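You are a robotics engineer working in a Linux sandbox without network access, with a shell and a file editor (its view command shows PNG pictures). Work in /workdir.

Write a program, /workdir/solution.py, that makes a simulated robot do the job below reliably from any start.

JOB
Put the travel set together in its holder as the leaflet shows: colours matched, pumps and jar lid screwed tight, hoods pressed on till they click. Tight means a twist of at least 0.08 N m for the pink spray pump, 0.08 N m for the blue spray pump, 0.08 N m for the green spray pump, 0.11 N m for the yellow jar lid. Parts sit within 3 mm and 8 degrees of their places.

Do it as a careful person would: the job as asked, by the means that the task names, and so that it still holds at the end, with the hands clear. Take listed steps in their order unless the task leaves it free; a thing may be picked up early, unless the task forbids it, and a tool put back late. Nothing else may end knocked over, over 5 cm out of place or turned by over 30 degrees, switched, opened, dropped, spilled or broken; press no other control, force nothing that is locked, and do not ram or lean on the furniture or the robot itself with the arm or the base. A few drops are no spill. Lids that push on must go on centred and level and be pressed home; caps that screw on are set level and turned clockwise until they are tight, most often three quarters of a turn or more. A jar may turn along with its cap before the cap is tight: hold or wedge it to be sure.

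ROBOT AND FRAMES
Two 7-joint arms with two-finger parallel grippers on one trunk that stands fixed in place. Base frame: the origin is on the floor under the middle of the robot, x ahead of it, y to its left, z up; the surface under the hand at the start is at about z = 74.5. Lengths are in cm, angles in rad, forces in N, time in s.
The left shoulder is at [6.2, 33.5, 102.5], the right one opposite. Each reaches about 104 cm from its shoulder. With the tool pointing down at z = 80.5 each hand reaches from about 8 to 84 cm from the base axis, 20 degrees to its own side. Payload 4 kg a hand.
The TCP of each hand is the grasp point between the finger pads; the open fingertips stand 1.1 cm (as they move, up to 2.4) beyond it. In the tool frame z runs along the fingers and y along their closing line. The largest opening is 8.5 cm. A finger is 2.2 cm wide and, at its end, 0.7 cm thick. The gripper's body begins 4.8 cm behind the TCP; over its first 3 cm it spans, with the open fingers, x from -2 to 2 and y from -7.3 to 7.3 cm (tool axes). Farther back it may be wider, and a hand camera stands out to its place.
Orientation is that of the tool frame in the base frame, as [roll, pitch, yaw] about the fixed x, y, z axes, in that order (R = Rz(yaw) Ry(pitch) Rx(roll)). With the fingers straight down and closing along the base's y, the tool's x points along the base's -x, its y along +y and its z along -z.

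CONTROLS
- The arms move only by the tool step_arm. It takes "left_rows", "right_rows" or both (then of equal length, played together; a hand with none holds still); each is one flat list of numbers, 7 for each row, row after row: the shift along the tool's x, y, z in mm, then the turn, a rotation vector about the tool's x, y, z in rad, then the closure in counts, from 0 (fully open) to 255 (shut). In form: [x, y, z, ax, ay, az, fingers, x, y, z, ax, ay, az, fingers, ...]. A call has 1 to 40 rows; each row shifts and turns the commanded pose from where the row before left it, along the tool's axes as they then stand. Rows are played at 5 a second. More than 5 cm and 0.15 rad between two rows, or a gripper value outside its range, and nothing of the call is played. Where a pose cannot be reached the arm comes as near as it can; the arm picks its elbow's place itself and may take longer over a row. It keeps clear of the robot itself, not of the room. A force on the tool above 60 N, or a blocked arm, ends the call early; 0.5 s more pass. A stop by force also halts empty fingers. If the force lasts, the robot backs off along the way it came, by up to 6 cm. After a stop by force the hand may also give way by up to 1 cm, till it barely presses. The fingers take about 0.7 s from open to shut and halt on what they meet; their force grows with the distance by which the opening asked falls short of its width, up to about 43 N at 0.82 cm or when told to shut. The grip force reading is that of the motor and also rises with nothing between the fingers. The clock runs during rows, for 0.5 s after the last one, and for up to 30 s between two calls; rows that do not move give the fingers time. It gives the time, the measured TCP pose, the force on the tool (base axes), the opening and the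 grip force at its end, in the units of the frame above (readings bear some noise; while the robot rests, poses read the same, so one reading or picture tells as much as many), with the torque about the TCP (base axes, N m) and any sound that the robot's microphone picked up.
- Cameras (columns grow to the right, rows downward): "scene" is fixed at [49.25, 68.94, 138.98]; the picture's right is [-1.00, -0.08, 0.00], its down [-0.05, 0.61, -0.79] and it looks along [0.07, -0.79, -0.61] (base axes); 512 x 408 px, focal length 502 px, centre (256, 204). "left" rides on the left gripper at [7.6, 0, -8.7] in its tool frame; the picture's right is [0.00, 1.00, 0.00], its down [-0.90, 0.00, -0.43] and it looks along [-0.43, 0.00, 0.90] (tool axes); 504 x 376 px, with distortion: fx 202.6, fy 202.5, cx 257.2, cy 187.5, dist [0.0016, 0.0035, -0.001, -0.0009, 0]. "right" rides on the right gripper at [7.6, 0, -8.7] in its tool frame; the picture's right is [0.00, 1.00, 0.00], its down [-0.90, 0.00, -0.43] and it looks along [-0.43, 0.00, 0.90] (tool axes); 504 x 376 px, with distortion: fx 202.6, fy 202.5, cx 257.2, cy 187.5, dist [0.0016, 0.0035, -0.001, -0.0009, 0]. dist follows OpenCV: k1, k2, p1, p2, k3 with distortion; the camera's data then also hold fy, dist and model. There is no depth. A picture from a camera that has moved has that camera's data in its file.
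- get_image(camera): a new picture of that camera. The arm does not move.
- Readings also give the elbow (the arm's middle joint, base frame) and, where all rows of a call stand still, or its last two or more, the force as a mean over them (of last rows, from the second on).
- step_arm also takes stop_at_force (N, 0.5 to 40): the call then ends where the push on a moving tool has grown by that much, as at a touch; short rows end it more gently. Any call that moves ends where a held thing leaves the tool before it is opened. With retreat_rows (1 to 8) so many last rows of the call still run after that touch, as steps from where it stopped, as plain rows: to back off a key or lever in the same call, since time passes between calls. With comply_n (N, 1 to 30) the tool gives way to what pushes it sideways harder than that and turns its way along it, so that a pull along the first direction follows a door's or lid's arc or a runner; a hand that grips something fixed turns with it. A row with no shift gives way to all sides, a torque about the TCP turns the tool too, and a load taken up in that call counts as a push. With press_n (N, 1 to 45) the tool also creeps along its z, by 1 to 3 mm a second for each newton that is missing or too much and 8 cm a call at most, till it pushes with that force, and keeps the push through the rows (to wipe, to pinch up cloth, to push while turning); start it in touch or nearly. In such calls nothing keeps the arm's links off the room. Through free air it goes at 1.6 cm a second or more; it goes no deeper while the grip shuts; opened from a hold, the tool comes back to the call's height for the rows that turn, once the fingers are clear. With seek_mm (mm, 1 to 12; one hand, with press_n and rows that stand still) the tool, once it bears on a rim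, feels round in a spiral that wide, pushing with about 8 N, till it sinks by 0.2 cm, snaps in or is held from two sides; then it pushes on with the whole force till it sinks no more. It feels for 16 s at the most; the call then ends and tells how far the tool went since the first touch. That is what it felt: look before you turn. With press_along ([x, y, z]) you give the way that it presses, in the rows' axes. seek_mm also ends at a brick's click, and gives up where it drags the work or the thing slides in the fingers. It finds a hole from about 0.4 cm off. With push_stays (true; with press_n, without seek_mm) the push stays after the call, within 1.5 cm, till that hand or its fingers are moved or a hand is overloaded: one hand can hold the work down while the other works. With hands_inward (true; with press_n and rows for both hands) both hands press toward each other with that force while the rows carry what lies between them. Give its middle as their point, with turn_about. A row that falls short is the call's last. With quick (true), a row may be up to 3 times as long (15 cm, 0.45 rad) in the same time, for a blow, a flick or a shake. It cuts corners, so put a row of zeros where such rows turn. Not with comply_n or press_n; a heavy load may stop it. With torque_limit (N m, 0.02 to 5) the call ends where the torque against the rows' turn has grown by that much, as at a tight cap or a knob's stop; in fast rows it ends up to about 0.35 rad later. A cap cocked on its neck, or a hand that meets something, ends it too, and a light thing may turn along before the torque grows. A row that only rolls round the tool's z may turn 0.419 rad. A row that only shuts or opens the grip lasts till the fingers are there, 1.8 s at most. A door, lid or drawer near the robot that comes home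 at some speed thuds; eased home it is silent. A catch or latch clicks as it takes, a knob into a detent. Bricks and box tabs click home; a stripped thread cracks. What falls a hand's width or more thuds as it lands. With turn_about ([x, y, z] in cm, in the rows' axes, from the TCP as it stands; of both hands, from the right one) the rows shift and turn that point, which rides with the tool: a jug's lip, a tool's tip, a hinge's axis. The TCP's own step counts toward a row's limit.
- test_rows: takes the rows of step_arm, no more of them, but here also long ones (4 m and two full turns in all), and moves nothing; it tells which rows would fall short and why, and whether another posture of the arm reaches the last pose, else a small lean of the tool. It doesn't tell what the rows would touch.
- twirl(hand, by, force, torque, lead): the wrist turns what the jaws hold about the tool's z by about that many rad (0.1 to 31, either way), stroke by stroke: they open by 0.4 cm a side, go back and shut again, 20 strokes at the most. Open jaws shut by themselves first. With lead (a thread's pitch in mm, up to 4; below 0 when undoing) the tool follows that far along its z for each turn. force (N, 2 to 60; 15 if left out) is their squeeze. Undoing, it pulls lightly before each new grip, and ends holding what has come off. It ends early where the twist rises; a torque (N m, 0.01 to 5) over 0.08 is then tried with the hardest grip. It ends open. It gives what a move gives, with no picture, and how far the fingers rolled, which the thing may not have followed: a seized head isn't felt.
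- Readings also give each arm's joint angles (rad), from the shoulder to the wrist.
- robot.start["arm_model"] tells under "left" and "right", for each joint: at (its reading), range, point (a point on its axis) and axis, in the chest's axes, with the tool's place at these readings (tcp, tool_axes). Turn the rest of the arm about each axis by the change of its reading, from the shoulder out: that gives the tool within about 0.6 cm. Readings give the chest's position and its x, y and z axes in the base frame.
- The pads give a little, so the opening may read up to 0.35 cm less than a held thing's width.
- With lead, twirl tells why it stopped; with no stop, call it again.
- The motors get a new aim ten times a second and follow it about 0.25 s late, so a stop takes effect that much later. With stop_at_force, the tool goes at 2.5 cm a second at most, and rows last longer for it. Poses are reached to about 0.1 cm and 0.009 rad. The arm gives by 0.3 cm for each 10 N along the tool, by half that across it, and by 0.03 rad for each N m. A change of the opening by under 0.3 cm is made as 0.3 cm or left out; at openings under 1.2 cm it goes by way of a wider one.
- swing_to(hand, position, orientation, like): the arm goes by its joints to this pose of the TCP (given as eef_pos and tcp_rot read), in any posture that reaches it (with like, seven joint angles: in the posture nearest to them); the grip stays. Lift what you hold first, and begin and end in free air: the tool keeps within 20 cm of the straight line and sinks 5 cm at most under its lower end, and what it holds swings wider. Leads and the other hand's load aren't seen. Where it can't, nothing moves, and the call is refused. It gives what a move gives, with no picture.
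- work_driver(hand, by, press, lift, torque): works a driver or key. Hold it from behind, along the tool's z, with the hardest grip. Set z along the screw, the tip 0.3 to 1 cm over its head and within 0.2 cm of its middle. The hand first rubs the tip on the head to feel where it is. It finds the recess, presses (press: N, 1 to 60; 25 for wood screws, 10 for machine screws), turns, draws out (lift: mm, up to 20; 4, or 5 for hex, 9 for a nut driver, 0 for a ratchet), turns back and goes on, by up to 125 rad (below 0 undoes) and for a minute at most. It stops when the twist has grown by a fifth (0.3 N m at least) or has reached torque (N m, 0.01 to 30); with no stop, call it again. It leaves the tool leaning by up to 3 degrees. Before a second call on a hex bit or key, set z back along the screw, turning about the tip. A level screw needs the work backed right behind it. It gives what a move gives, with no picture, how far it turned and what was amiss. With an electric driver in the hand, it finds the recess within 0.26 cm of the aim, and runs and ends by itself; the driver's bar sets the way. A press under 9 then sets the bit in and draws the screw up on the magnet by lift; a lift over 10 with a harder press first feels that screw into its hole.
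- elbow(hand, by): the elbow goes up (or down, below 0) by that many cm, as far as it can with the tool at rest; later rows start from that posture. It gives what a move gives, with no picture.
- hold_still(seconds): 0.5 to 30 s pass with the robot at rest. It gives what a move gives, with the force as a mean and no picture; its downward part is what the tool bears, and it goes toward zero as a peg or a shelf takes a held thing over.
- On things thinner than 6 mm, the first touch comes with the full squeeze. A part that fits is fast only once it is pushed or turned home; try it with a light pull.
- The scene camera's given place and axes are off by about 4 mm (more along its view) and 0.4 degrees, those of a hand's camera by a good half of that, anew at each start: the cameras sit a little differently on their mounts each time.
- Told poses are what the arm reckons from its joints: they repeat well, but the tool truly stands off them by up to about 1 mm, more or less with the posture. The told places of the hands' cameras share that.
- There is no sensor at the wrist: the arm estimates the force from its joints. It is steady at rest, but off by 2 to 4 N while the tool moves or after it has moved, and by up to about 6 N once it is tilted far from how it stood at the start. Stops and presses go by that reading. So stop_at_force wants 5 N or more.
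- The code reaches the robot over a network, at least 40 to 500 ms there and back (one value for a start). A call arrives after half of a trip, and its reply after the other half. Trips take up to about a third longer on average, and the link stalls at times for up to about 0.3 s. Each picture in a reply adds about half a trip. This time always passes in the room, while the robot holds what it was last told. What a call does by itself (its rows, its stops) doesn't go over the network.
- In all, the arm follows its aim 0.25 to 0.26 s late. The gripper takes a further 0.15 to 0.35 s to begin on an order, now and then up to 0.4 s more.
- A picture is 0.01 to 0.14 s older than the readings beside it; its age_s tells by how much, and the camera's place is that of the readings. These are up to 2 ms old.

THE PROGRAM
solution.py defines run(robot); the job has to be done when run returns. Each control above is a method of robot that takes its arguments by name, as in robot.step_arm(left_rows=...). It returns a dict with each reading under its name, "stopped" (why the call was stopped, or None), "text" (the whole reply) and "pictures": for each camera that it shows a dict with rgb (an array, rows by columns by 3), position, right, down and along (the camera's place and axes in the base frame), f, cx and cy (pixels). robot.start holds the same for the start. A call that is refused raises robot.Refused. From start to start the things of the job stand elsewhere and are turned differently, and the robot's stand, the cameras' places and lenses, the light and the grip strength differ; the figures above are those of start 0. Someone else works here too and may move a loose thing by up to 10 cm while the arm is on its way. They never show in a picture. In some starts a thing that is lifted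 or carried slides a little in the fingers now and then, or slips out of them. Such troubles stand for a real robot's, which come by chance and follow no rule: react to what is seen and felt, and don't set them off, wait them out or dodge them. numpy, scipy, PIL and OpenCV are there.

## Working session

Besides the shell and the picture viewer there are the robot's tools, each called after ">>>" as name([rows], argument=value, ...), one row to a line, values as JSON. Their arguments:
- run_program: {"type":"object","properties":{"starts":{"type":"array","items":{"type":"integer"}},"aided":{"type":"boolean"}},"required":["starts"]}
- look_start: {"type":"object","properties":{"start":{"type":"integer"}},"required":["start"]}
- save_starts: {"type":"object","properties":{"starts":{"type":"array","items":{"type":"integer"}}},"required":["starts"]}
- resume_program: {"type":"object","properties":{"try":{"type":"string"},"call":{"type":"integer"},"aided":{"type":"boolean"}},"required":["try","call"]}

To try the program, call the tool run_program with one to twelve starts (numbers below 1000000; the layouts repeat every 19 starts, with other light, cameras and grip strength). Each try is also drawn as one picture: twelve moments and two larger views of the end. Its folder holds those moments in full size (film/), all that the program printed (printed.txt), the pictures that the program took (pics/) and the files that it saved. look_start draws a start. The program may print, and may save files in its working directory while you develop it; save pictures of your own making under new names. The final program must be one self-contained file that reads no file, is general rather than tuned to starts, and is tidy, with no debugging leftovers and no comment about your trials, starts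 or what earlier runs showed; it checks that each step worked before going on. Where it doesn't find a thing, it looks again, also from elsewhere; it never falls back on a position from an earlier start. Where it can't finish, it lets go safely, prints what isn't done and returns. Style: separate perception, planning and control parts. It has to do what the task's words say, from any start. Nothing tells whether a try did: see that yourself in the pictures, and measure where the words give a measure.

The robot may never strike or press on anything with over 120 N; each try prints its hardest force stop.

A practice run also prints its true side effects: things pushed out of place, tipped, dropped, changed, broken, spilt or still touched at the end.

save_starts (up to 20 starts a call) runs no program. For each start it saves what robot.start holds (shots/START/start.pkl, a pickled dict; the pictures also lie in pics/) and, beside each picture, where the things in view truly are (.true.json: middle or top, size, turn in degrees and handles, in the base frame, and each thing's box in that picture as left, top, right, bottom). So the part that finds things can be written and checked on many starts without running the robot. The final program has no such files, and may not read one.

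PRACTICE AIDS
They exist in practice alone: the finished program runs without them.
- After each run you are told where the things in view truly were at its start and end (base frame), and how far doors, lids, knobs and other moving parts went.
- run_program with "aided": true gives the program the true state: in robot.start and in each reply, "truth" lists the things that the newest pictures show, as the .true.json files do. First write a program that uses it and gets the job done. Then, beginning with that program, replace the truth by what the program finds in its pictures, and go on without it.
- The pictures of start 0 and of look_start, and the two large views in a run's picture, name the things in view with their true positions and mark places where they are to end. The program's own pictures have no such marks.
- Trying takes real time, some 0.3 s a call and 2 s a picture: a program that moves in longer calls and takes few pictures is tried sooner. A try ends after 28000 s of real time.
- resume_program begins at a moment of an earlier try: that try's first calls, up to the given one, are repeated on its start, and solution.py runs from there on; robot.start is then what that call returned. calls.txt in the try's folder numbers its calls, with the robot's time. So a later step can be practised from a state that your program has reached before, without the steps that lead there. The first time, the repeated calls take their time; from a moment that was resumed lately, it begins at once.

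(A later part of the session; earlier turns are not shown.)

```bash
cd /workdir && cat src/c3_scene.py
```

```text
# ======================================================================== perception: the scene

TABLE_HEIGHT = 74.5
GRID_STEP = 0.5
GRID = np.stack(np.meshgrid(np.arange(12, 85, GRID_STEP), np.arange(-75, 75, GRID_STEP), indexing="ij"), -1)
LEAFLET_LEAN, LEAFLET_WIDTH, LEAFLET_LENGTH = np.radians(36), 42.0, 33.0
TOWEL_HEIGHT = 6.5

LEVEL_TURNS = np.array([rot(Z * a) for a in spread(np.pi, 0.07)])
RESTING_TURNS = np.array([rot(Z * a) @ rot(Y * tip) for a in spread(np.pi, 0.2)
                          for tip in (0, 0, 1.2, np.pi / 2, np.pi / 2, 1.95, np.pi)])


@dataclass(eq=False)
class Thing:
    """Something on the table. Its pose is None while it is not known where it is."""

    name: str
    kind: str
    paint: int
    model: Model
    pose: Pose = None
    last_seen: np.ndarray = None
    seat: "Thing" = None
    in_seat: Pose = None
    fastened: bool = False

    @property
    def is_part(self):
        return self.kind not in ("holder", "board")

    @property
    def is_square(self):
        return self.kind in ("bottle", "jar")

    @property
    def centre(self):
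        return self.pose.apply(self.model.anchor)

    @property
    def in_holder(self):
        return self.seat.in_holder @ self.in_seat if self.seat else Pose()

    def flipped(self, pose):
        """The pose with the two ends of the coloured portion exchanged."""
        turn = rot(X * np.pi)
        return pose @ Pose(turn, self.model.anchor - turn @ self.model.anchor)


def make_things():
    things = [Thing("holder", "holder", BLUE, Model(holder_shape())),
              Thing("pump rack", "board", WOOD, Model(rack_shape(), 1.0)),
              Thing("bottle board", "board", WOOD, Model(board_shape(), 1.0))]
    things[0].model.anchor = np.array([POCKETS[BLUE], -2.8, HOLDER_TOP])
    kinds = [("bottle", bottle_shape, (PINK, BLUE, GREEN)), ("jar", jar_shape, (YELLOW,)),
             ("pump", pump_shape, (PINK, BLUE, GREEN)), ("hood", hood_shape, (PINK, BLUE, GREEN)),
             ("lid", lid_shape, (YELLOW,))]
    return things + [Thing(f"{COLOUR_NAMES[paint]} {kind}", kind, paint, Model(shape(paint)))
                     for kind, shape, paints in kinds for paint in paints]


def plan_votes(views, maps, height):
    """The mean of per-view maps over a level plane, where the views see it."""
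    points = np.dstack([GRID, np.full(GRID.shape[:2], height)])
    total, count = 0.0, 0.7
    for view, values in zip(views, maps):
        pixels = view.project(points)
        total = total + sample(values.astype(np.float32), pixels)
        count = count + (view.paints_at(pixels) != NOTHING)
    return total / count


def feature_points(views):
    """Points in space whose looks match between two views."""
    sift, matcher, points = cv2.SIFT_create(800), cv2.BFMatcher(), [np.empty((0, 3))]
    found = [(view,) + sift.detectAndCompute(view.rgb, (view.paints != NOTHING).view(np.uint8))
             for view in views]
    for (a, a_keys, a_looks), (b, b_keys, b_looks) in itertools.combinations(found, 2):
        if min(len(a_keys), len(b_keys)) < 2:
            continue
        pairs = [(a_keys[m.queryIdx].pt, b_keys[m.trainIdx].pt)
                 for m, second in matcher.knnMatch(a_looks, b_looks, k=2) if m.distance < 0.9 * second.distance]
        pairs = np.reshape(pairs, (-1, 2, 2))
        first, second, base = a.rays(pairs[:, 0]), b.rays(pairs[:, 1]), b.pose.p - a.pose.p
        across = np.cross(first, second)
        ranges = (np.cross(base, second) * across).sum(1) / np.maximum((across ** 2).sum(1), 1e-9)
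        good = (np.abs(unit(across) @ base) < 0.4) & (np.linalg.norm(across, axis=1) > 0.15) & (ranges > 8)
        points.append((a.pose.p + ranges[:, None] * first)[good])
    return np.vstack(points)


def find_leaflet(views, table):
    """The leaning card behind the things, as a (shape, pose) pair, or None."""
    points = feature_points(views)
    points = points[(points[:, 2] > table + 3) & (points[:, 2] < table + 28) & (points[:, 0] > 50)]
    best, chosen = 0.0, np.zeros(len(points), bool)
    for yaw in spread(1.1, 0.01) if len(points) else ():
        feet = points @ heading(yaw) - (points[:, 2] - table) * np.tan(LEAFLET_LEAN)
        close = np.abs(feet[:, None] - feet) < 0.5
        if close.sum(1).max() > chosen.sum():
            best, chosen = yaw, close[close.sum(1).argmax()]
    if chosen.sum() < 12:
        return None
    turn = rot(Z * best) @ rot(Y * LEAFLET_LEAN)
    depth, side, _ = ((points[chosen] - table * Z) @ turn).T
    first, last = np.percentile(side, (2, 98))
    width = max(last - first, 2 * LEAFLET_WIDTH - (last - first))
    card = Shape([box((0, 3), about((first + last) / 2, width), (-2, LEAFLET_LENGTH), WHITE)])
    return card, Pose(turn, table * Z + heading(best) * np.median(depth) / np.cos(LEAFLET_LEAN))


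def find_towel(views, table):
    """Columns that fill the space in which all views see the towel's colour, or None."""
    maps, heights, filled = [view.paints == TEAL for view in views], 0, True
    for level in np.arange(0.5, TOWEL_HEIGHT):
        filled = filled & (plan_votes(views, maps, table + level) > 0.5)
        heights = heights + filled
    heights = cv2.resize(heights.astype(np.float32), None, fx=0.2, fy=0.2, interpolation=cv2.INTER_AREA)
    columns = [drum(1.5, (0, heights[i, j]), TEAL, *(GRID[0, 0] + GRID_STEP * (5 * np.array([i, j]) + 2)))
               for i, j in np.argwhere(heights > 1)]
    return (Shape(columns), Pose(p=table * Z)) if columns else None


class Scene:
    """What is known of the things on the table, kept up to date from the hands' views."""

    FOUND = 0.85

    def __init__(self):
        self.things = make_things()
        self.holder, self.parts = self.things[0], [thing for thing in self.things if thing.is_part]
        self.table = TABLE_HEIGHT
        self.leaflet = self.towel = None
        self.random = np.random.default_rng(0)

    @property
    def seated(self):
        return [part for part in self.parts if part.seat]

    def part(self, kind, paint):
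        return next(thing for thing in self.things if (thing.kind, thing.paint) == (kind, paint))

    def bodies(self, *without):
        known = [(t.model.shape, t.pose) for t in self.things if t.pose is not None and t not in without]
        return known + ([self.leaflet] if self.leaflet else [])

    def ground_at(self, point):
        """The height of the table or of the board at this place."""
        for thing in self.things:
            if thing.kind == "board" and thing.pose is not None:
                if np.all(np.abs(thing.pose.local(point)[:2]) < thing.model.shape.high[:2]):
                    return self.table + BOARD_TOP
        return self.table

    def put(self, thing, pose):
        """Records a thing's pose (None: unknown). What is seated on it goes along."""
        thing.pose = pose
        if pose is not None:
            thing.last_seen = thing.centre
        for rider in self.things:
            if rider.seat is thing:
                self.put(rider, pose and pose @ rider.in_seat)

    def seat(self, part, pose):
        """Records that a part sits on its base at this pose."""
        part.seat = self.base_of(part)
        part.in_seat = part.seat.pose.inverse() @ pose
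        self.put(part, pose)

    def unseat(self, part, pose):
        """Records that a part is loose, and so all that was on it."""
        self.put(part, pose)
        part.seat, part.fastened = None, False
        for rider in self.seated:
            if rider.seat is part:
                self.unseat(rider, rider.pose)

    def base_of(self, part):
        kind = FITS[part.kind].base
        return self.holder if kind == "holder" else self.part(kind, part.paint)

    def goal(self, part):
        """The pose in which a part comes to rest when it is set on its base."""
        base, fit = self.base_of(part), FITS[part.kind]
        foot = base.pose.apply(X * POCKETS[part.paint]) if base is self.holder else base.pose.p
        return Pose(self.holder.pose.R, foot + Z * fit.set_at)

    def views_of(self, point, views, most=6):
        showing = [view for view in views if view.sees(point)]
        return sorted(showing, key=lambda view: -view.scale_at(point))[:most]

    def rate(self, thing, pose, views):
        """How well the views bear out a pose: about 1.5 for a right one, under 1 for a wrong one."""
        coloured, plain, _ = edge_support(thing.model, pose, views, self.bodies(thing))
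        return coloured + plain

    def seeds(self, thing, views):
        """Places where the views show the thing's colour and nothing known accounts for it."""
        cues, peaks = [(thing.paint, (1.3, 2.2, 3.2, 5.5, 6.3), 0.4)], []
        if thing.kind == "jar":
            cues.append((HOLE, (4.3, 5.1), 0.8))
        elif not thing.is_part:
            cues = [(WOOD, (BOARD_TOP,), 5.0) if thing.kind == "board" else (BLUE, (HOLDER_TOP,), 0.4)]
        for paint, heights, blur in cues if views else ():
            maps = [self.unexplained(view, paint, thing) for view in views]
            votes = np.array([cv2.GaussianBlur(plan_votes(views, maps, self.table + height), (0, 0), blur / GRID_STEP)
                              for height in heights])
            best = votes.max(0)
            tops = np.argwhere((best >= cv2.dilate(best, np.ones((9, 9)))) & (best > 0.1))
            for i, j in sorted(tops, key=lambda top: -best[tuple(top)])[:5]:
                height = heights[votes[:, i, j].argmax()] - 1.8 * (paint == HOLE)
                peaks.append(np.append(GRID[i, j], self.table + height))
        return peaks

    def unexplained(self, view, paint, thing):
        if paint == HOLE:
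            marked = (view.hollows(thing.model.opening * view.scale_at(view.pose.p * (1, 1, 0) + self.table * Z)) > 0)
            marked &= view.paints != NOTHING
        else:
            marked = view.paints == paint
        pixels = np.argwhere(marked)[:, ::-1]
        bodies = [body for body in self.bodies(thing) if paint in body[0].paint and body is not self.leaflet]
        for shift in ((0, 0), (2, 0), (-2, 0), (0, 2), (0, -2)) if bodies else ():
            taken = cast(bodies, view.pose.p, view.rays(pixels + shift))[1] == paint
            marked[pixels[taken, 1], pixels[taken, 0]] = False
            pixels = pixels[~taken]
        if self.leaflet:
            depths = cast([self.leaflet], view.pose.p, view.rays(pixels))[0]
            on_card = view.pose.p[2] + np.minimum(depths, 999) * view.rays(pixels)[:, 2] > self.table + 2
            marked[pixels[on_card, 1], pixels[on_card, 0]] = False
        return marked

    def search(self, thing, views, near):
        """The best (rating, pose) of a thing near a place."""
        model, others, views = thing.model, self.bodies(thing), self.views_of(near, views)
        if not views:
            return 0.0, None
        evidence = Evidence(model, views, others, near, model.shape.radius + 3, self.table)
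        if thing.is_part:
            poses = climb(evidence, RESTING_TURNS, near, 1.2, 0.35, self.random)
        else:
            near = np.append(near[:2], self.table + model.anchor[2])
            poses = climb(evidence, LEVEL_TURNS, near, (X + Y) * model.step * 3, Z * 0.1, self.random)
        distinct = []
        for pose in poses:
            column = 2 if thing.is_part else 0
            if len(distinct) < 3 and all(p.R[:, column] @ pose.R[:, column] < 0.94 for p in distinct):
                distinct.append(pose)
        if thing.is_square:
            distinct.append(thing.flipped(distinct[0]))
        results = [self.polish(thing, pose, views) for pose in distinct]
        areas = evidence(np.array([pose.R for _, pose in results]), np.array([pose.p for _, pose in results]))
        shares = np.clip(areas / model.visible_area, -1, 1.2)
        return max(((rating + 0.5 * (share - 0.8), pose) for (rating, pose), share in zip(results, shares)),
                   key=lambda result: result[0])

    def polish(self, thing, pose, views):
        """Refines a pose; a thing that seems to rest squarely on its ground is taken to do so."""
        model, others = thing.model, self.bodies(thing)
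        pose = refine(model, pose, views, others, FREE if thing.is_part else FLAT)
        rating, settled = self.rate(thing, pose, views), self.settled(thing, pose)
        if settled is not None:
            settled = refine(model, settled, views, others, FLAT, reaches=(3, 2.5, 2))
            settled_rating = self.rate(thing, settled, views)
            if settled_rating > rating - 0.12:
                return max(rating, settled_rating), settled
        return rating, pose

    def settled(self, thing, pose):
        """The nearest pose that lies or stands squarely on the ground, if one is near."""
        if not thing.is_part:
            return None
        anchor, shape = thing.model.anchor, thing.model.shape
        up = pose.R[2]
        if thing.is_square or abs(up[2]) > 0.7:
            level = np.sign(up) * (np.abs(up) == np.abs(up).max())
        else:
            level = unit(up * (1, 1, 0))
        turn, centre = pose.R @ turn_onto(level, up), pose.apply(anchor)
        below = {1: anchor[2] - shape.low[2], -1: shape.high[2] - anchor[2], 0: shape.high[0]}[round(level[2])]
        height = self.ground_at(centre) + below
        if angle_between(level, up) > 0.25 or abs(centre[2] - height) > 0.35:
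            return None
        return Pose(turn, np.append(centre[:2], height) - turn @ anchor)

    def find(self, things, views):
        """Looks for lost things in the views. Of rivals for one spot the best rated gets it."""
        for paint in dict.fromkeys(thing.paint for thing in things):
            lost = [thing for thing in things if thing.paint == paint and thing.pose is None and not thing.seat]
            options = [(*self.search(thing, views, seed), thing, seed)
                       for thing in lost for seed in self.seeds(thing, views)]
            while options:
                rating, pose, thing, _ = max(options, key=lambda option: option[0])
                if rating < self.FOUND - 0.25 * (thing.kind == "board"):
                    if rating > 0.4 and thing.last_seen is None:
                        thing.last_seen = pose.apply(thing.model.anchor)
                    break
                self.put(thing, pose)
                reach = thing.model.shape.radius + 3
                options = [(*self.search(other, views, seed), other, seed)
                           if np.linalg.norm(seed - thing.centre) < reach else (score, found, other, seed)
                           for score, found, other, seed in options if other is not thing]

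    def find_holder(self, views):
        """Finds the empty holder. The cameras are tuned on each candidate before it is judged."""
        options = [self.search(self.holder, views, seed) for seed in self.seeds(self.holder, views)]
        for _, pose in sorted((option for option in options if option[1]), key=lambda option: -option[0])[:2]:
            self.put(self.holder, pose)
            self.calibrate(views)
            if self.rate(self.holder, self.holder.pose, self.views_of(self.holder.centre, views)) > self.FOUND:
                return
            self.put(self.holder, None)
            for view in views:
                view.camera.correction = Pose()

    def calibrate(self, views):
        """Corrects the cameras' told poses so that their views of the holder agree."""
        cameras = list(dict.fromkeys(view.camera for view in views))
        self.put(self.holder, refine(self.holder.model, self.holder.pose, views, self.bodies(self.holder), FLAT,
                                     calibrate=cameras, reaches=(6, 5, 4, 3, 3, 2.5, 2, 2)))

    def find_fixtures(self, views):
        """Looks for the leaflet, the towel and the boards, as far as they are not known."""
        self.leaflet = self.leaflet or find_leaflet(views, self.table)
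        self.towel = self.towel or find_towel(views, self.table)
        self.find([thing for thing in self.things if thing.kind == "board"], views)

    def assume_leaflet(self):
        """Puts a wide card close behind all things, in case the leaflet was not made out."""
        foot = max(thing.last_seen[0] for thing in self.things if thing.last_seen is not None) + 8
        self.leaflet = self.leaflet or (Shape([box((0, 3), about(0, 120), (-2, LEAFLET_LENGTH), WHITE)]),
                                        Pose(rot(Y * LEAFLET_LEAN), (foot, 0, self.table)))

    def review(self, views):
        """Checks the loose parts that close views show, and looks in them for the lost ones."""
        for part in self.parts:
            if part.pose is None or part.seat:
                continue
            close = [view for view in self.views_of(part.centre, views) if view.scale_at(part.centre) > 5.5]
            expected, share = presence(part.model, part.pose, close, self.bodies(part))
            if len(close) > 1 and expected > 150:
                rating, pose = self.polish(part, part.pose, close) if share > 0.4 else (0.0, None)
                self.put(part, pose if rating > self.FOUND else None)
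        self.find(self.parts, views)

    def pinpoint(self, part, views):
        """Fits a loose part afresh in views taken around it. Tells whether it is there."""
        near = part.centre
        rating, pose = max(self.polish(part, part.pose, views), self.search(part, views, near),
                           key=lambda result: result[0])
        self.put(part, None)
        for rival in self.parts:
            if rival.paint == part.paint and not rival.seat and rival is not part:
                rival_rating, rival_pose = self.search(rival, views, near)
                if rival_rating > max(rating + 0.1, self.FOUND) and (
                        pose is None or np.linalg.norm(rival_pose.apply(rival.model.anchor) - near) < 1.2):
                    self.put(rival, rival_pose)
                    return False
        if rating > self.FOUND:
            self.put(part, self.open_end_down(part, pose, views) if part.kind in ("hood", "lid") else pose)
        return part.pose is not None

    def open_end_down(self, cap, pose, views):
        """Of a cap's two poses with the same outline, the one whose open end is the dark one."""
        pose = pose if pose.axis[2] > 0 else cap.flipped(pose)
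        bottom, top = (end_brightness(cap.model, pose, views, self.bodies(cap), end) for end in (False, True))
        limit = 0.62 if pose.axis[2] > 0.7 else 0.45
        return cap.flipped(pose) if (limit if top is None else top) < (bottom or limit) else pose

    def whole_set(self):
        """The holder and all that is seated in it as one thing."""
        solids = self.holder.model.shape.solids + [
            (is_round, centre + part.in_holder.p, half, paint) for part in self.seated
            for (is_round, centre, half, paint), thin in zip(part.model.shape.solids, part.model.shape.thin) if not thin]
        whole = Thing("set", "holder", BLUE, Model(Shape(solids)))
        whole.model.anchor = self.holder.model.anchor
        return whole

    def track_set(self, views):
        """Follows the holder with all that is in it, also when it was moved."""
        whole, pose, options = self.whole_set(), self.holder.pose, [(self.FOUND, None)]
        self.put(self.holder, None)
        if pose is not None and views:
            rating, pose = self.polish(whole, pose, views)
            if rating > self.FOUND and presence(whole.model, pose, views, self.bodies())[1] > 0.7:
                return self.put(self.holder, pose)
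            options += [(rating, pose), self.search(whole, views, self.holder.last_seen)]
        options += [self.search(whole, views, seed) for seed in self.seeds(whole, views)]
        self.put(self.holder, max(options, key=lambda option: option[0])[1])

    def in_place(self, part, pose):
        """Whether a part at this pose sits on its base, fastened or not."""
        base, fit = self.base_of(part), FITS[part.kind]
        if base.pose is None or base.is_part and not base.fastened:
            return False
        offset = pose.p - self.goal(part).p
        return (np.hypot(*offset[:2]) < 0.4 and fit.home_at - fit.set_at - 0.3 < offset[2] < 0.35
                and angle_between(pose.axis, Z) < 0.13)

    def check_seated(self, focus, views):
        """Checks the seated parts: closely the one that the views were taken for, the others for being there."""
        for part in self.seated:
            if part.seat is None:
                continue
            fit, others = FITS[part.kind], self.bodies(part)
            pose = refine(part.model, part.pose, views, others, SEATED)
            expected, share = presence(part.model, pose, views, others)
            if expected > (100 if part is focus else 300) and share < 0.35:
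                self.unseat(part, None)
            elif part is focus and not self.in_place(part, pose):
                self.unseat(part, pose)
            elif part is focus:
                home = self.goal(part).p[2] + fit.home_at - fit.set_at
                part.fastened &= part.is_square or pose.p[2] < home + 0.3
                place = np.append(pose.apply(part.model.anchor)[:2], home if part.fastened else pose.p[2])
                self.seat(part, Pose(rot(Z * pose.yaw), place))

    def drift(self, thing, views):
        """The small motion that takes a part or the set to where one hand now sees it; None if it is gone."""
        model = self.whole_set().model if thing is self.holder else thing.model
        others = self.bodies(thing, *(self.seated if thing is self.holder else ()))
        pose = refine(model, thing.pose, views, others, NEARBY, reaches=(5, 4, 3, 2.5, 2))
        expected, share = presence(model, pose, views[-1:], others)
        if expected < 40:
            return Pose()
        if share > 0.6 and np.linalg.norm(pose.apply(model.anchor) - thing.centre) < 0.5:
            return pose @ thing.pose.inverse()
        return None

    def slid_pose(self, part, held, view):
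        """Where a part has slid to between the fingers, as the hand's own camera shows it; None if it has not.

        One view tells little about the distance, so the part is kept about as far from the camera as it was.
        """
        model, views = part.model, [view.from_tool()]
        near = held.apply(model.anchor)
        ray = unit((near - views[0].pose.p) * (1, 0, 1))
        frame = np.column_stack([np.cross(Y, ray), Y, ray])

        def rated(pose):
            pose = refine(model, pose, views, [], IN_GRIP, frame)
            shift = (pose.apply(model.anchor) - near) @ frame
            return (sum(edge_support(model, pose, views, [])[:2]) + 2 * presence(model, pose, views, [])[1]
                    - 0.1 * abs(shift[0]) - 0.6 * abs(shift[2]) - 0.5 * held.gap_to(pose)[1]), pose

        rating, pose = rated(held)
        if rating < 2.7:
            turns = np.array([rot(Y * angle) @ held.R for angle in spread(1.6, 0.03)])
            evidence = Evidence(model, views, [], near, model.shape.radius + 3)
            found = climb(evidence, turns, near, 0.6 * frame[:, 0], 0.15 * Y, self.random)
            rating, pose = max([(rating + 0.2, pose)] + [rated(pose) for pose in found[:40:10]],
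                               key=lambda option: option[0])
        slid = abs((pose.apply(model.anchor) - near) @ frame[:, 0]) > 0.17 or held.gap_to(pose)[1] > 0.08
        return pose if slid and rating > 1.5 else None
```

```bash
cd /workdir && cat src/d1_kin.py src/d2_space.py src/d3_grasp.py
```

```text
# ======================================================================== planning: reach

class Kinematics:
    """The arm as a ball shoulder, a hinged elbow and a ball wrist."""

    SWIVELS = np.radians(np.arange(-70, 71, 5))

    def __init__(self, model, chest):
        points, axes = chest.apply(model["point"]), np.array(model["axis"]) @ chest.R.T
        self.limits = np.array(model["range"])
        self.shoulder = points[1]
        self.outward = np.sign(self.shoulder[1])
        self.upper = np.linalg.norm(points[3] - points[1])
        self.fore = np.linalg.norm(points[5] - points[3])
        self.hand = np.linalg.norm(chest.apply(model["tcp"]) - points[5])
        self.signs, R = np.ones(7), np.eye(3)
        for i, reading in enumerate(model["at"]):
            own = Y if i % 2 else Z
            self.signs[i] = np.sign(axes[i] @ (R @ own))
            R = R @ rot(own * self.signs[i] * reading)
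        self.mount = R.T @ chest.R @ np.array(model["tool_axes"]).T

    def forward(self, joints):
        R, p = np.eye(3), self.shoulder.copy()
        for i, length in enumerate((0, self.upper, 0, self.fore, 0, self.hand, 0)):
            R = R @ rot((Y if i % 2 else Z) * self.signs[i] * joints[i])
            p += length * R[:, 2]
        return Pose(R @ self.mount, p)

    def drawn_in(self, pose, least, most):
        """The pose moved level till the wrist is between these distances from the shoulder."""
        reach = pose.p - self.hand * pose.axis - self.shoulder
        span = np.clip(np.linalg.norm(reach), least, most)
        level = reach * (1, 1, 0)
        return pose.shifted(unit(level) * np.sqrt(max(span ** 2 - reach[2] ** 2, 0)) - level)

    def span(self, pose):
        return float(np.linalg.norm(pose.p - self.hand * pose.axis - self.shoulder))

    def roll_between(self, start, end):
        """How far the tool rolls about its own z while the joints go straight from start to end."""
        turns = [self.forward(joints).R for joints in np.linspace(start, end, 20)]
        return sum(rotvec(a.T @ b)[2] for a, b in zip(turns, turns[1:]))

    def solve(self, pose):
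        """Joint angles for a tool pose and a cost for their comfort; None and inf if out of reach."""
        wrist = pose.p - self.hand * pose.axis
        span = np.linalg.norm(wrist - self.shoulder)
        if not 27.0 < span < self.upper + self.fore - 1.0:
            return None, np.inf
        line = (wrist - self.shoulder) / span
        up = unit(Z - line * line[2])
        out = np.cross(up, line) * self.outward
        along = (self.upper ** 2 - self.fore ** 2 + span ** 2) / (2 * span)
        radial = np.outer(np.cos(self.SWIVELS), up) + np.outer(np.sin(self.SWIVELS), out)
        upper = unit(along * line + np.sqrt(self.upper ** 2 - along ** 2) * radial)
        fore = unit(span * line - self.upper * upper)
        hand = np.broadcast_to(pose.axis, fore.shape)
        hinges = [unit(np.cross(a, b)) for a, b in ((Z, upper), (upper, fore), (fore, hand))]
        flange_y = (pose.R @ self.mount.T)[:, 1]

        def twist(a, b, about):
            return np.arctan2((np.cross(a, b) * about).sum(-1), (a * b).sum(-1))

        def bend(a, b):
            return np.arccos(np.clip((a * b).sum(-1), -1, 1))

        joints = self.signs * np.column_stack([
            twist(Y, hinges[0], Z), bend(Z, upper), twist(hinges[0], hinges[1], upper),
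            bend(upper, fore), twist(hinges[1], hinges[2], fore), bend(fore, hand),
            twist(hinges[2], flange_y, hand)])
        behind = np.abs(joints[:, 0]) > np.pi / 2
        joints[behind, 1] *= -1
        for i in (0, 2):
            joints[behind, i] -= np.pi * np.sign(joints[behind, i])
        margin = np.minimum(joints - self.limits[:, 0], self.limits[:, 1] - joints)[:, 3:]
        cost = 2 * (self.SWIVELS - 0.15) ** 2 + (10 * np.maximum(0.4 - margin, 0) ** 2).sum(1)
        cost += 0.1 * max(span - (self.upper + self.fore - 4), 0) ** 2
        valid = (margin.min(1) > 0.08) & (joints[:, 5] > 0.2)
        if not valid.any():
            return None, np.inf
        best = np.argmin(np.where(valid, cost, np.inf))
        return joints[best], float(cost[best])
# ======================================================================== planning: free space

CRUISE = 13.5
CAMERA_MOUNT = np.array([7.6, 0.0, -8.7])
HAND_OUTLINE = np.vstack([hand_shape(gap).skin(5.0) for gap in (0.0, 8.5)])


@functools.lru_cache(maxsize=None)
def hand_points(*gaps):
    """Points all over the hand at each of these openings, in the tool frame."""
    return np.unique(np.vstack([hand_shape(gap).skin(0.4) for gap in gaps]).round(2), axis=0)


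class Terrain:
    """The heights of all that stands on the table, widened by several margins.

    A hand that is above them can come straight down to its pose and go straight up again. The towel
    may be brushed, and so counts only for the wider margins; a cap's own base only for the narrowest.
    """

    STEP, CORNER, SIZE = 0.15, np.array([10.0, -75.0]), np.array([640, 1000])
    MARGINS = np.array([0.15, 0.3, 0.5, 0.8, 1.3])
    PENALTIES = np.array([np.inf, 5.0, 2.0, 0.8, 0.3])

    def __init__(self, scene, part):
        base = part if part.is_square else scene.base_of(part)
        firm = self.heights(scene.table, scene.bodies(part))
        soft = self.heights(scene.table, scene.bodies(part, base) + ([scene.towel] if scene.towel else []))
        self.levels = np.dstack([self.widened(soft if i else firm, margin) for i, margin in enumerate(self.MARGINS)])

    def cells(self, points):
        return np.clip(np.rint((points[..., :2] - self.CORNER) / self.STEP), 0, self.SIZE - 1).astype(int)

    def heights(self, table, bodies):
        heights = np.full(self.SIZE, table, np.float32)
        for shape, pose in bodies:
            for piece in (Shape([solid]) for solid, flat in zip(shape.solids, shape.flat) if not flat):
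                corners = self.cells(pose.apply(list(itertools.product(*zip(piece.low, piece.high)))))
                cells = pixel_grid(corners.min(0), np.ptp(corners, axis=0) + 1)
                spots = np.column_stack([self.CORNER + cells * self.STEP, np.full(len(cells), table)])
                eye = spots.mean(0) + 1e4 * Z
                rays = unit(spots - eye)
                tops = eye[2] + piece.cast(pose.local(eye), rays @ pose.R)[0] * rays[:, 2]
                heights[tuple(cells.T)] = np.maximum(heights[tuple(cells.T)], tops)
        return heights

    def widened(self, heights, margin):
        span = np.arange(-int(margin / self.STEP + 0.3), int(margin / self.STEP + 0.3) + 1) * self.STEP
        return cv2.dilate(heights, (np.hypot(span, span[:, None]) < margin + 0.07).astype(np.uint8))

    def penalty(self, tool, points):
        """A cost for how near the hand comes to things; only the fingertips may come close from above."""
        spots = tool.apply(points)
        room = 0.1 + np.clip((1 - points[:, 2:]) / 4, 0, 1) * self.MARGINS
        return self.PENALTIES[(spots[:, 2:] - room < self.levels[tuple(self.cells(spots).T)]).any(0)].sum()

    def relief(self, point, radius):
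        """The lowest and the highest height around a point."""
        low, high = self.cells(point - radius), self.cells(point + radius) + 1
        patch = self.levels[low[0]:high[0], low[1]:high[1], 1]
        return patch.min(), patch.max()


def outline_with(part, held):
    """The outermost points of the hand and of a part in it."""
    return np.vstack([HAND_OUTLINE, held.apply(part.model.outline)])


def cruising(scene, tool, outline=HAND_OUTLINE):
    """The pose raised till the outline is above all things and clear of the leaflet."""
    spots = tool.apply(outline)
    rise = max(scene.table + CRUISE - spots[:, 2].min(), 0.0)
    while scene.leaflet and scene.leaflet[0].distance(scene.leaflet[1].local(spots + Z * rise)).min() < 2.0:
        rise += 1.0
    return tool.shifted(Z * rise)


def routes(scene, kinematics, joints, start, goal, outline):
    """Paths between two cruising poses, rolling the tool either way round; the likelier one first."""
    swing = rotvec(turn_onto(start.axis, goal.axis))
    roll, final = rotvec((rot(swing) @ start.R).T @ goal.R)[2], kinematics.solve(goal)[0]
    expected = roll if final is None else kinematics.roll_between(joints, final)
    spans = [kinematics.span(start), kinematics.span(goal)]
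    for total in sorted(roll + 2 * np.pi * np.arange(-1, 2), key=lambda total: abs(total - expected))[:2]:
        line = (Pose(rot(swing * share) @ start.R, start.p + share * (goal.p - start.p)).rolled(total * share)
                for share in np.linspace(0, 1, 50)[1:-1])
        yield [start] + [cruising(scene, kinematics.drawn_in(cruising(scene, pose, outline), min(spans + [35]),
                                                             max(spans + [68])), outline) for pose in line] + [goal]


def paced(path, stride, swing):
    """A path in even steps of no more than a stride (cm) and a swing (rad), without its start."""
    lengths = [max(np.divide(a.gap_to(b), (stride, swing)).max(), 1e-6) for a, b in zip(path, path[1:])]
    marks = np.concatenate([[0], np.cumsum(lengths)])
    places = np.interp(np.linspace(0, marks[-1], int(marks[-1]) + 2)[1:-1], marks, np.arange(len(marks)))
    return [path[int(place)].toward(path[int(place) + 1], place % 1) for place in places] + [path[-1]]


def parking_pose(side):
    return Pose(pointing_down(np.pi), (41, side * 56, TABLE_HEIGHT + 25))


def survey_poses(side, offset):
    """Tool poses from which one hand (side 1: left, -1: right) sees its half of the table."""
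    stations = [(70, 0, 48, 50), (0, 0, 58, 32), (270, 0, 54, 4), (200, -25, 50, 2),
                (200, 0, 47, 15), (180, -20, 57, 28), (180, 0, 49, 44)]
    return [Pose(pointing_down(side * np.radians(yaw), np.radians(lean)),
                 np.array([x, side * y, TABLE_HEIGHT + 27]) + offset) for yaw, lean, x, y in stations]


def viewpoints(scene, hand, thing, point, count, distance):
    """Tool poses that show a point, where a thing is or belongs, from well spread directions."""
    others, options = scene.bodies(thing), []
    targets = point + 0.8 * np.vstack([circle(1.0, 1.0), Z])
    for yaw, (nearer, lean) in itertools.product(spread(np.pi, 0.26), ((0, 0), (4, 0), (8, 0), (-5, 0.25), (6, -0.25))):
        tool = cruising(scene, Pose(pointing_down(yaw, lean), point + (distance - nearer) * heading(yaw)), hand.outline)
        joints, cost = hand.kinematics.solve(tool)
        if joints is not None:
            rays = targets - tool.apply(CAMERA_MOUNT)
            depths = cast(others, tool.apply(CAMERA_MOUNT), unit(rays))[0]
            hidden = np.mean(depths < np.linalg.norm(rays, axis=1) - 1.0)
            cost += 4 * hidden + 0.1 * abs(nearer) + 2 * abs(lean) + 0.1 * abs(joints[6] - hand.joints[6])
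            options.append((cost + 0.3 * scene.random.random(), yaw, joints[6], tool))
    chosen = []
    while options and len(chosen) < count:
        chosen.append(min(options, key=lambda option: option[0] + sum(
            2.5 * max(2 * np.pi / (count + 0.5) - angle_between(heading(option[1]), heading(other[1])), 0)
            for other in chosen)))
        options = [option for option in options if option[1] != chosen[-1][1]]
    chosen.sort(key=lambda option: option[2])
    if chosen and abs(chosen[0][2] - hand.joints[6]) > abs(chosen[-1][2] - hand.joints[6]):
        chosen.reverse()
    return [option[3] for option in chosen]
# ======================================================================== planning: grasps

MOST_TILT = np.radians(62)
MOST_SLANT = 0.6
RELEASE_MARGIN = 0.9
STAND_OFF = 3.5


@dataclass(frozen=True, eq=False)
class Grip:
    """A way to hold a part: its pose in the tool frame, its width there, and how poor a hold that is."""

    held: Pose
    width: float
    cost: float = 0.0


@dataclass
class Transfer:
    """A planned move of a part. Without a resting pose it goes to its place in the set."""

    hand: "Hand"
    grip: Grip
    tool: Pose
    opening: float
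    cost: float
    rest: Pose = None


def make_grip(part, section, lean, height, depth, offset=0.0, roll=0.0):
    """The grip on one solid of a part, the fingertips a depth past the axis at a height; None if it is none."""
    shape = part.model.shape
    width, axes = 2 * shape.half[section, 0], pointing_down(roll, lean)
    held = Pose(axes, Z * height + axes @ (offset, 0, depth - fingertip(width))).inverse()
    levels = shape.centre[section, 2] + np.linspace(-1, 1, 30) * shape.half[section, 2]
    across, _, along = held.apply(np.outer(levels, Z)).T
    cover = np.clip(np.minimum(fingertip(width) - along, 1.1 - np.abs(across)) / 0.5, 0, 1)
    contact, (across, _, along) = cover.mean() * np.ptp(levels), held.apply(part.model.outline).T
    if contact < 0.35 or np.any((along < -2.6) & (np.abs(across) < 2.3)):
        return None
    wider = [solid for solid, half in zip(shape.solids, shape.half) if 2 * half[0] > width + 0.01]
    if wider and not part.is_square and Shape(wider).distance(held.local(hand_points(width))).min() < 0.3:
        return None
    return Grip(held, width, 2.5 / min(contact, 1.8) + 0.8 * abs(lean) + 2.5 * (section > 0) + 1.5 * (offset != 0))


def grips(part, random):
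    """Ways to hold a part, best first: regular ones on its main body, and random ones for tight spots."""
    shape = part.model.shape
    found = [make_grip(part, 0, *values) for values in itertools.product(
        np.radians(np.arange(-165, 181, 15)), FITS[part.kind].pinch_heights, (0.25, 0.5, 0.9))]
    for section in random.integers(0, 1 if part.is_square else len(shape.solids), 1500):
        reach = shape.half[section, 2] + 0.5
        found.append(make_grip(
            part, section, random.uniform(-np.pi, np.pi), shape.centre[section, 2] + random.uniform(-reach, reach),
            random.uniform(0.2, 0.9), random.uniform(-0.6, 0.6), 0 if part.is_square else random.uniform(-0.13, 0.13)))
    return sorted(filter(None, found), key=lambda grip: grip.cost)


def rolled_variants(part, pose):
    """The poses in which a part looks the same as in this one; of a round part, one has its y level."""
    if part.is_square:
        return [pose.rolled(angle) for angle in np.arange(4) * np.pi / 2]
    level = np.arctan2(pose.R[2, 1], pose.R[2, 0])
    return [pose.rolled(level + angle) for angle in np.arange(24) * np.pi / 12]


def stood_off(tool):
    """The tool drawn back from a grip, as steeply as the pads can slide along the part."""
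    return tool.shifted(STAND_OFF * unit(Z - tool.R[2, 1] * tool.R[:, 1]))


def centred(part, held, width):
    """A part's pose in the tool frame once the fingers have shut on it and set it straight between them."""
    across = held.R[1] * (1, 1, 0)
    if part.is_square:
        across *= np.abs(across) == np.abs(across).max()
    turn, pinch = held.R @ turn_onto(unit(across), held.R[1]), Z * held.local(Z * fingertip(width))[2]
    return Pose(turn, held.apply(pinch) * (1, 0, 1) - turn @ pinch)


class Planner:
    """Plans how the hands take, set down, turn and press one part, with all else as it now stands.

    Costs get some random spread, so that another try after a setback goes another way.
    """

    def __init__(self, scene, hands, part, spread):
        self.scene, self.hands, self.part, self.fit = scene, hands, part, FITS[part.kind]
        self.terrain, self.spread, self.known = Terrain(scene, part), spread, {}

    def posture(self, hand, tool, outline=HAND_OUTLINE):
        """The cost for the arm of a tool pose that is reached straight from above."""
        across = -hand.kinematics.outward * tool.p[1]
        cost = hand.kinematics.solve(tool)[1] if across < 28 else np.inf
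        if cost < np.inf:
            cost += angle_between(tool.axis, -Z) ** 4 + 0.4 * hand.parked + 0.15 * max(across - 14, 0)
            cost += 0.5 * hand.kinematics.solve(cruising(self.scene, tool, outline))[1]
        return cost + self.spread * self.scene.random.random()

    def room(self, grip, pose, margins, overrun):
        """The (cost, pose, opening) for each look-alike of a part's pose at which the hand fits around it."""
        options, in_part = [], grip.held.inverse()
        for variant in rolled_variants(self.part, pose):
            tool, fitting = (variant @ in_part).shifted(-Z * overrun), []
            slant = abs(tool.R[2, 1])
            for margin in margins if tool.axis[2] < -np.cos(MOST_TILT) and slant < MOST_SLANT else ():
                points = hand_points(grip.width, grip.width + margin)
                cost = self.terrain.penalty(tool, points)
                if cost < np.inf and slant > 0.05:
                    cost = max(cost, self.terrain.penalty(stood_off(tool), points))
                if cost == np.inf:
                    break
                fitting.append((cost + 1.0 / margin + 4 * slant + 1.2 * max(-tool.R[2, 0], 0), variant, grip.width + margin))
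            options += sorted(fitting, key=lambda option: option[0])[:1]
        return options

    def best_pose(self, hand, grip, pose, seating=False):
        """The best (cost, pose, opening) for a hand to take or leave the part there, or to seat it."""
        if (grip, pose) not in self.known:
            self.known[grip, pose] = (self.room(grip, pose, (RELEASE_MARGIN,), self.fit.overrun) if seating
                                      else self.room(grip, pose, (0.7, 1.2, 1.9), 0.0))
        if (hand, grip, pose) not in self.known:
            outline, in_part = outline_with(self.part, grip.held), grip.held.inverse()
            options = [(cost + self.posture(hand, variant @ in_part, outline), variant, opening)
                       for cost, variant, opening in self.known[grip, pose]]
            self.known[hand, grip, pose] = min([(np.inf, None, None)] + options, key=lambda option: option[0])
        return self.known[hand, grip, pose]

    def transfer(self, grips, start, end, seating, limit):
        """The best way under a cost limit to take the part at one pose and leave it at another, or None."""
        best = None
        for grip, hand in itertools.product(grips, self.hands):
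            if grip.cost + 2.0 > limit:
                break
            cost = grip.cost
            for pose, seats in sorted([(start, False), (end, seating)], key=lambda s: (grip, s[0]) not in self.known):
                cost += self.best_pose(hand, grip, pose, seats)[0] if cost < limit else 0
            if cost < limit:
                _, variant, opening = self.best_pose(hand, grip, start)
                best, limit = Transfer(hand, grip, variant @ grip.held.inverse(), opening, cost), cost - 0.7
        return best

    def plan(self):
        """A transfer straight to the part's place or else to a free spot from which there is one."""
        ways, start, goal = grips(self.part, self.scene.random), self.part.pose, self.scene.goal(self.part)
        direct = self.transfer(ways, start, goal, True, 30)
        if direct and direct.cost < 11 + 3 * self.spread:
            return direct
        for limit, rest in itertools.product((11,) if direct else (11, 20), list(self.resting_poses())):
            first = self.transfer(ways, start, rest, False, direct.cost - 3 if direct else 30)
            if first and self.transfer(ways, rest, goal, True, limit + 3 * self.spread):
                first.rest = rest
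                return first
        return direct

    def free_spots(self, count):
        """Level, empty places among the things on the table, those handiest for both arms first."""
        known = np.array([t.last_seen[:2] for t in self.scene.things if t.last_seen is not None], np.float32)
        area, spots = cv2.convexHull(known), []
        for spot in GRID[::4, ::4].reshape(-1, 2):
            inside = cv2.pointPolygonTest(area, tuple(spot), True)
            if inside > -1:
                low, high = self.terrain.relief(spot, 1.0 + self.part.model.shape.radius)
                crowding = self.terrain.relief(spot, 9.0)[1] - low
                cost = 0.1 * np.linalg.norm(spot - (48, 0)) + 0.3 * crowding - 0.3 * min(inside, 5)
                if high - low < 0.1 and low < self.scene.table + BOARD_TOP + 0.1:
                    spots.append((cost + self.spread * self.scene.random.random(), np.append(spot, low)))
        chosen = []
        for _, spot in sorted(spots, key=lambda entry: entry[0]):
            if len(chosen) < count and all(np.linalg.norm(spot - other) > 8 for other in chosen):
                chosen.append(spot)
        return chosen

    def resting_poses(self):
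        """Poses in which the part stands or lies at a free spot; a lid on its rim leans the right way."""
        tips = {"pump": [np.pi / 2], "lid": [0.0, 1.4]}.get(self.part.kind, [0.0, np.pi / 2])
        for tip, spot in itertools.product(tips, self.free_spots(3)):
            for yaw in (np.pi, -2.4, 2.4, -1.6, 1.6, -0.8, 0.8, 0.0)[:8 if tip else 2]:
                yield self.grounded(rot(Z * yaw) @ rot(Y * tip), spot)

    def hanging_poses(self, pose):
        """Poses in which the part touches down at a free spot without being tipped from this one."""
        for spot, yaw in itertools.product(self.free_spots(3), (0.0, 1.6, -1.6, np.pi)):
            yield self.grounded(rot(Z * yaw) @ pose.R, spot)

    def grounded(self, turn, spot):
        model = self.part.model
        return Pose(turn, spot - (turn @ model.shape.middle) * (1, 1, 0) - Z * (model.outline @ turn[2]).min())

    def upright_tools(self, tip_height, *gaps):
        """For each hand, the (cost, pose, joints) of the tool above the seated part at yaws all round."""
        place = self.part.pose.p * (1, 1, 0) + Z * (tip_height + fingertip(gaps[0]))
        tools = [Pose(pointing_down(yaw), place) for yaw in -spread(np.pi, np.radians(5))]
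        costs = [self.terrain.penalty(tool, hand_points(*gaps)) for tool in tools]
        return {hand: [(cost + self.posture(hand, tool), tool, hand.kinematics.solve(tool)[0])
                       for cost, tool in zip(costs, tools)] for hand in self.hands}

    def stroke(self):
        """The hand, the first pose and the angle of the best clockwise stroke on the seated cap, or None."""
        width, options = self.part.model.shape.width, []
        height = self.part.seat.pose.p[2] + self.fit.home_at + 0.6
        for hand, ring in self.upright_tools(height, width, width + RELEASE_MARGIN).items():
            for first in range(len(ring)):
                worst, tool, joints = ring[first]
                for steps in range(1, 31):
                    cost, _, following = ring[(first + steps) % len(ring)]
                    if max(worst, cost) == np.inf or abs(following[6] - joints[6]) > 0.6:
                        break
                    worst, joints = max(worst, cost), following
                    options.append((worst + 30 / steps, hand, tool, steps * np.radians(5)))
        return min(options, key=lambda option: option[0])[1:] if options else None

    def pressing(self):
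        """The hand and the pose in which shut fingertips rest on top of the seated part, or None."""
        top = self.part.pose.p[2] + self.part.model.shape.high[2]
        options = [(cost + 0.1 * abs(joints[6] - hand.joints[6]), hand, tool)
                   for hand, ring in self.upright_tools(top, 0.0).items() for cost, tool, joints in ring if cost < np.inf]
        return min(options, key=lambda option: option[0])[1:] if options else None
```

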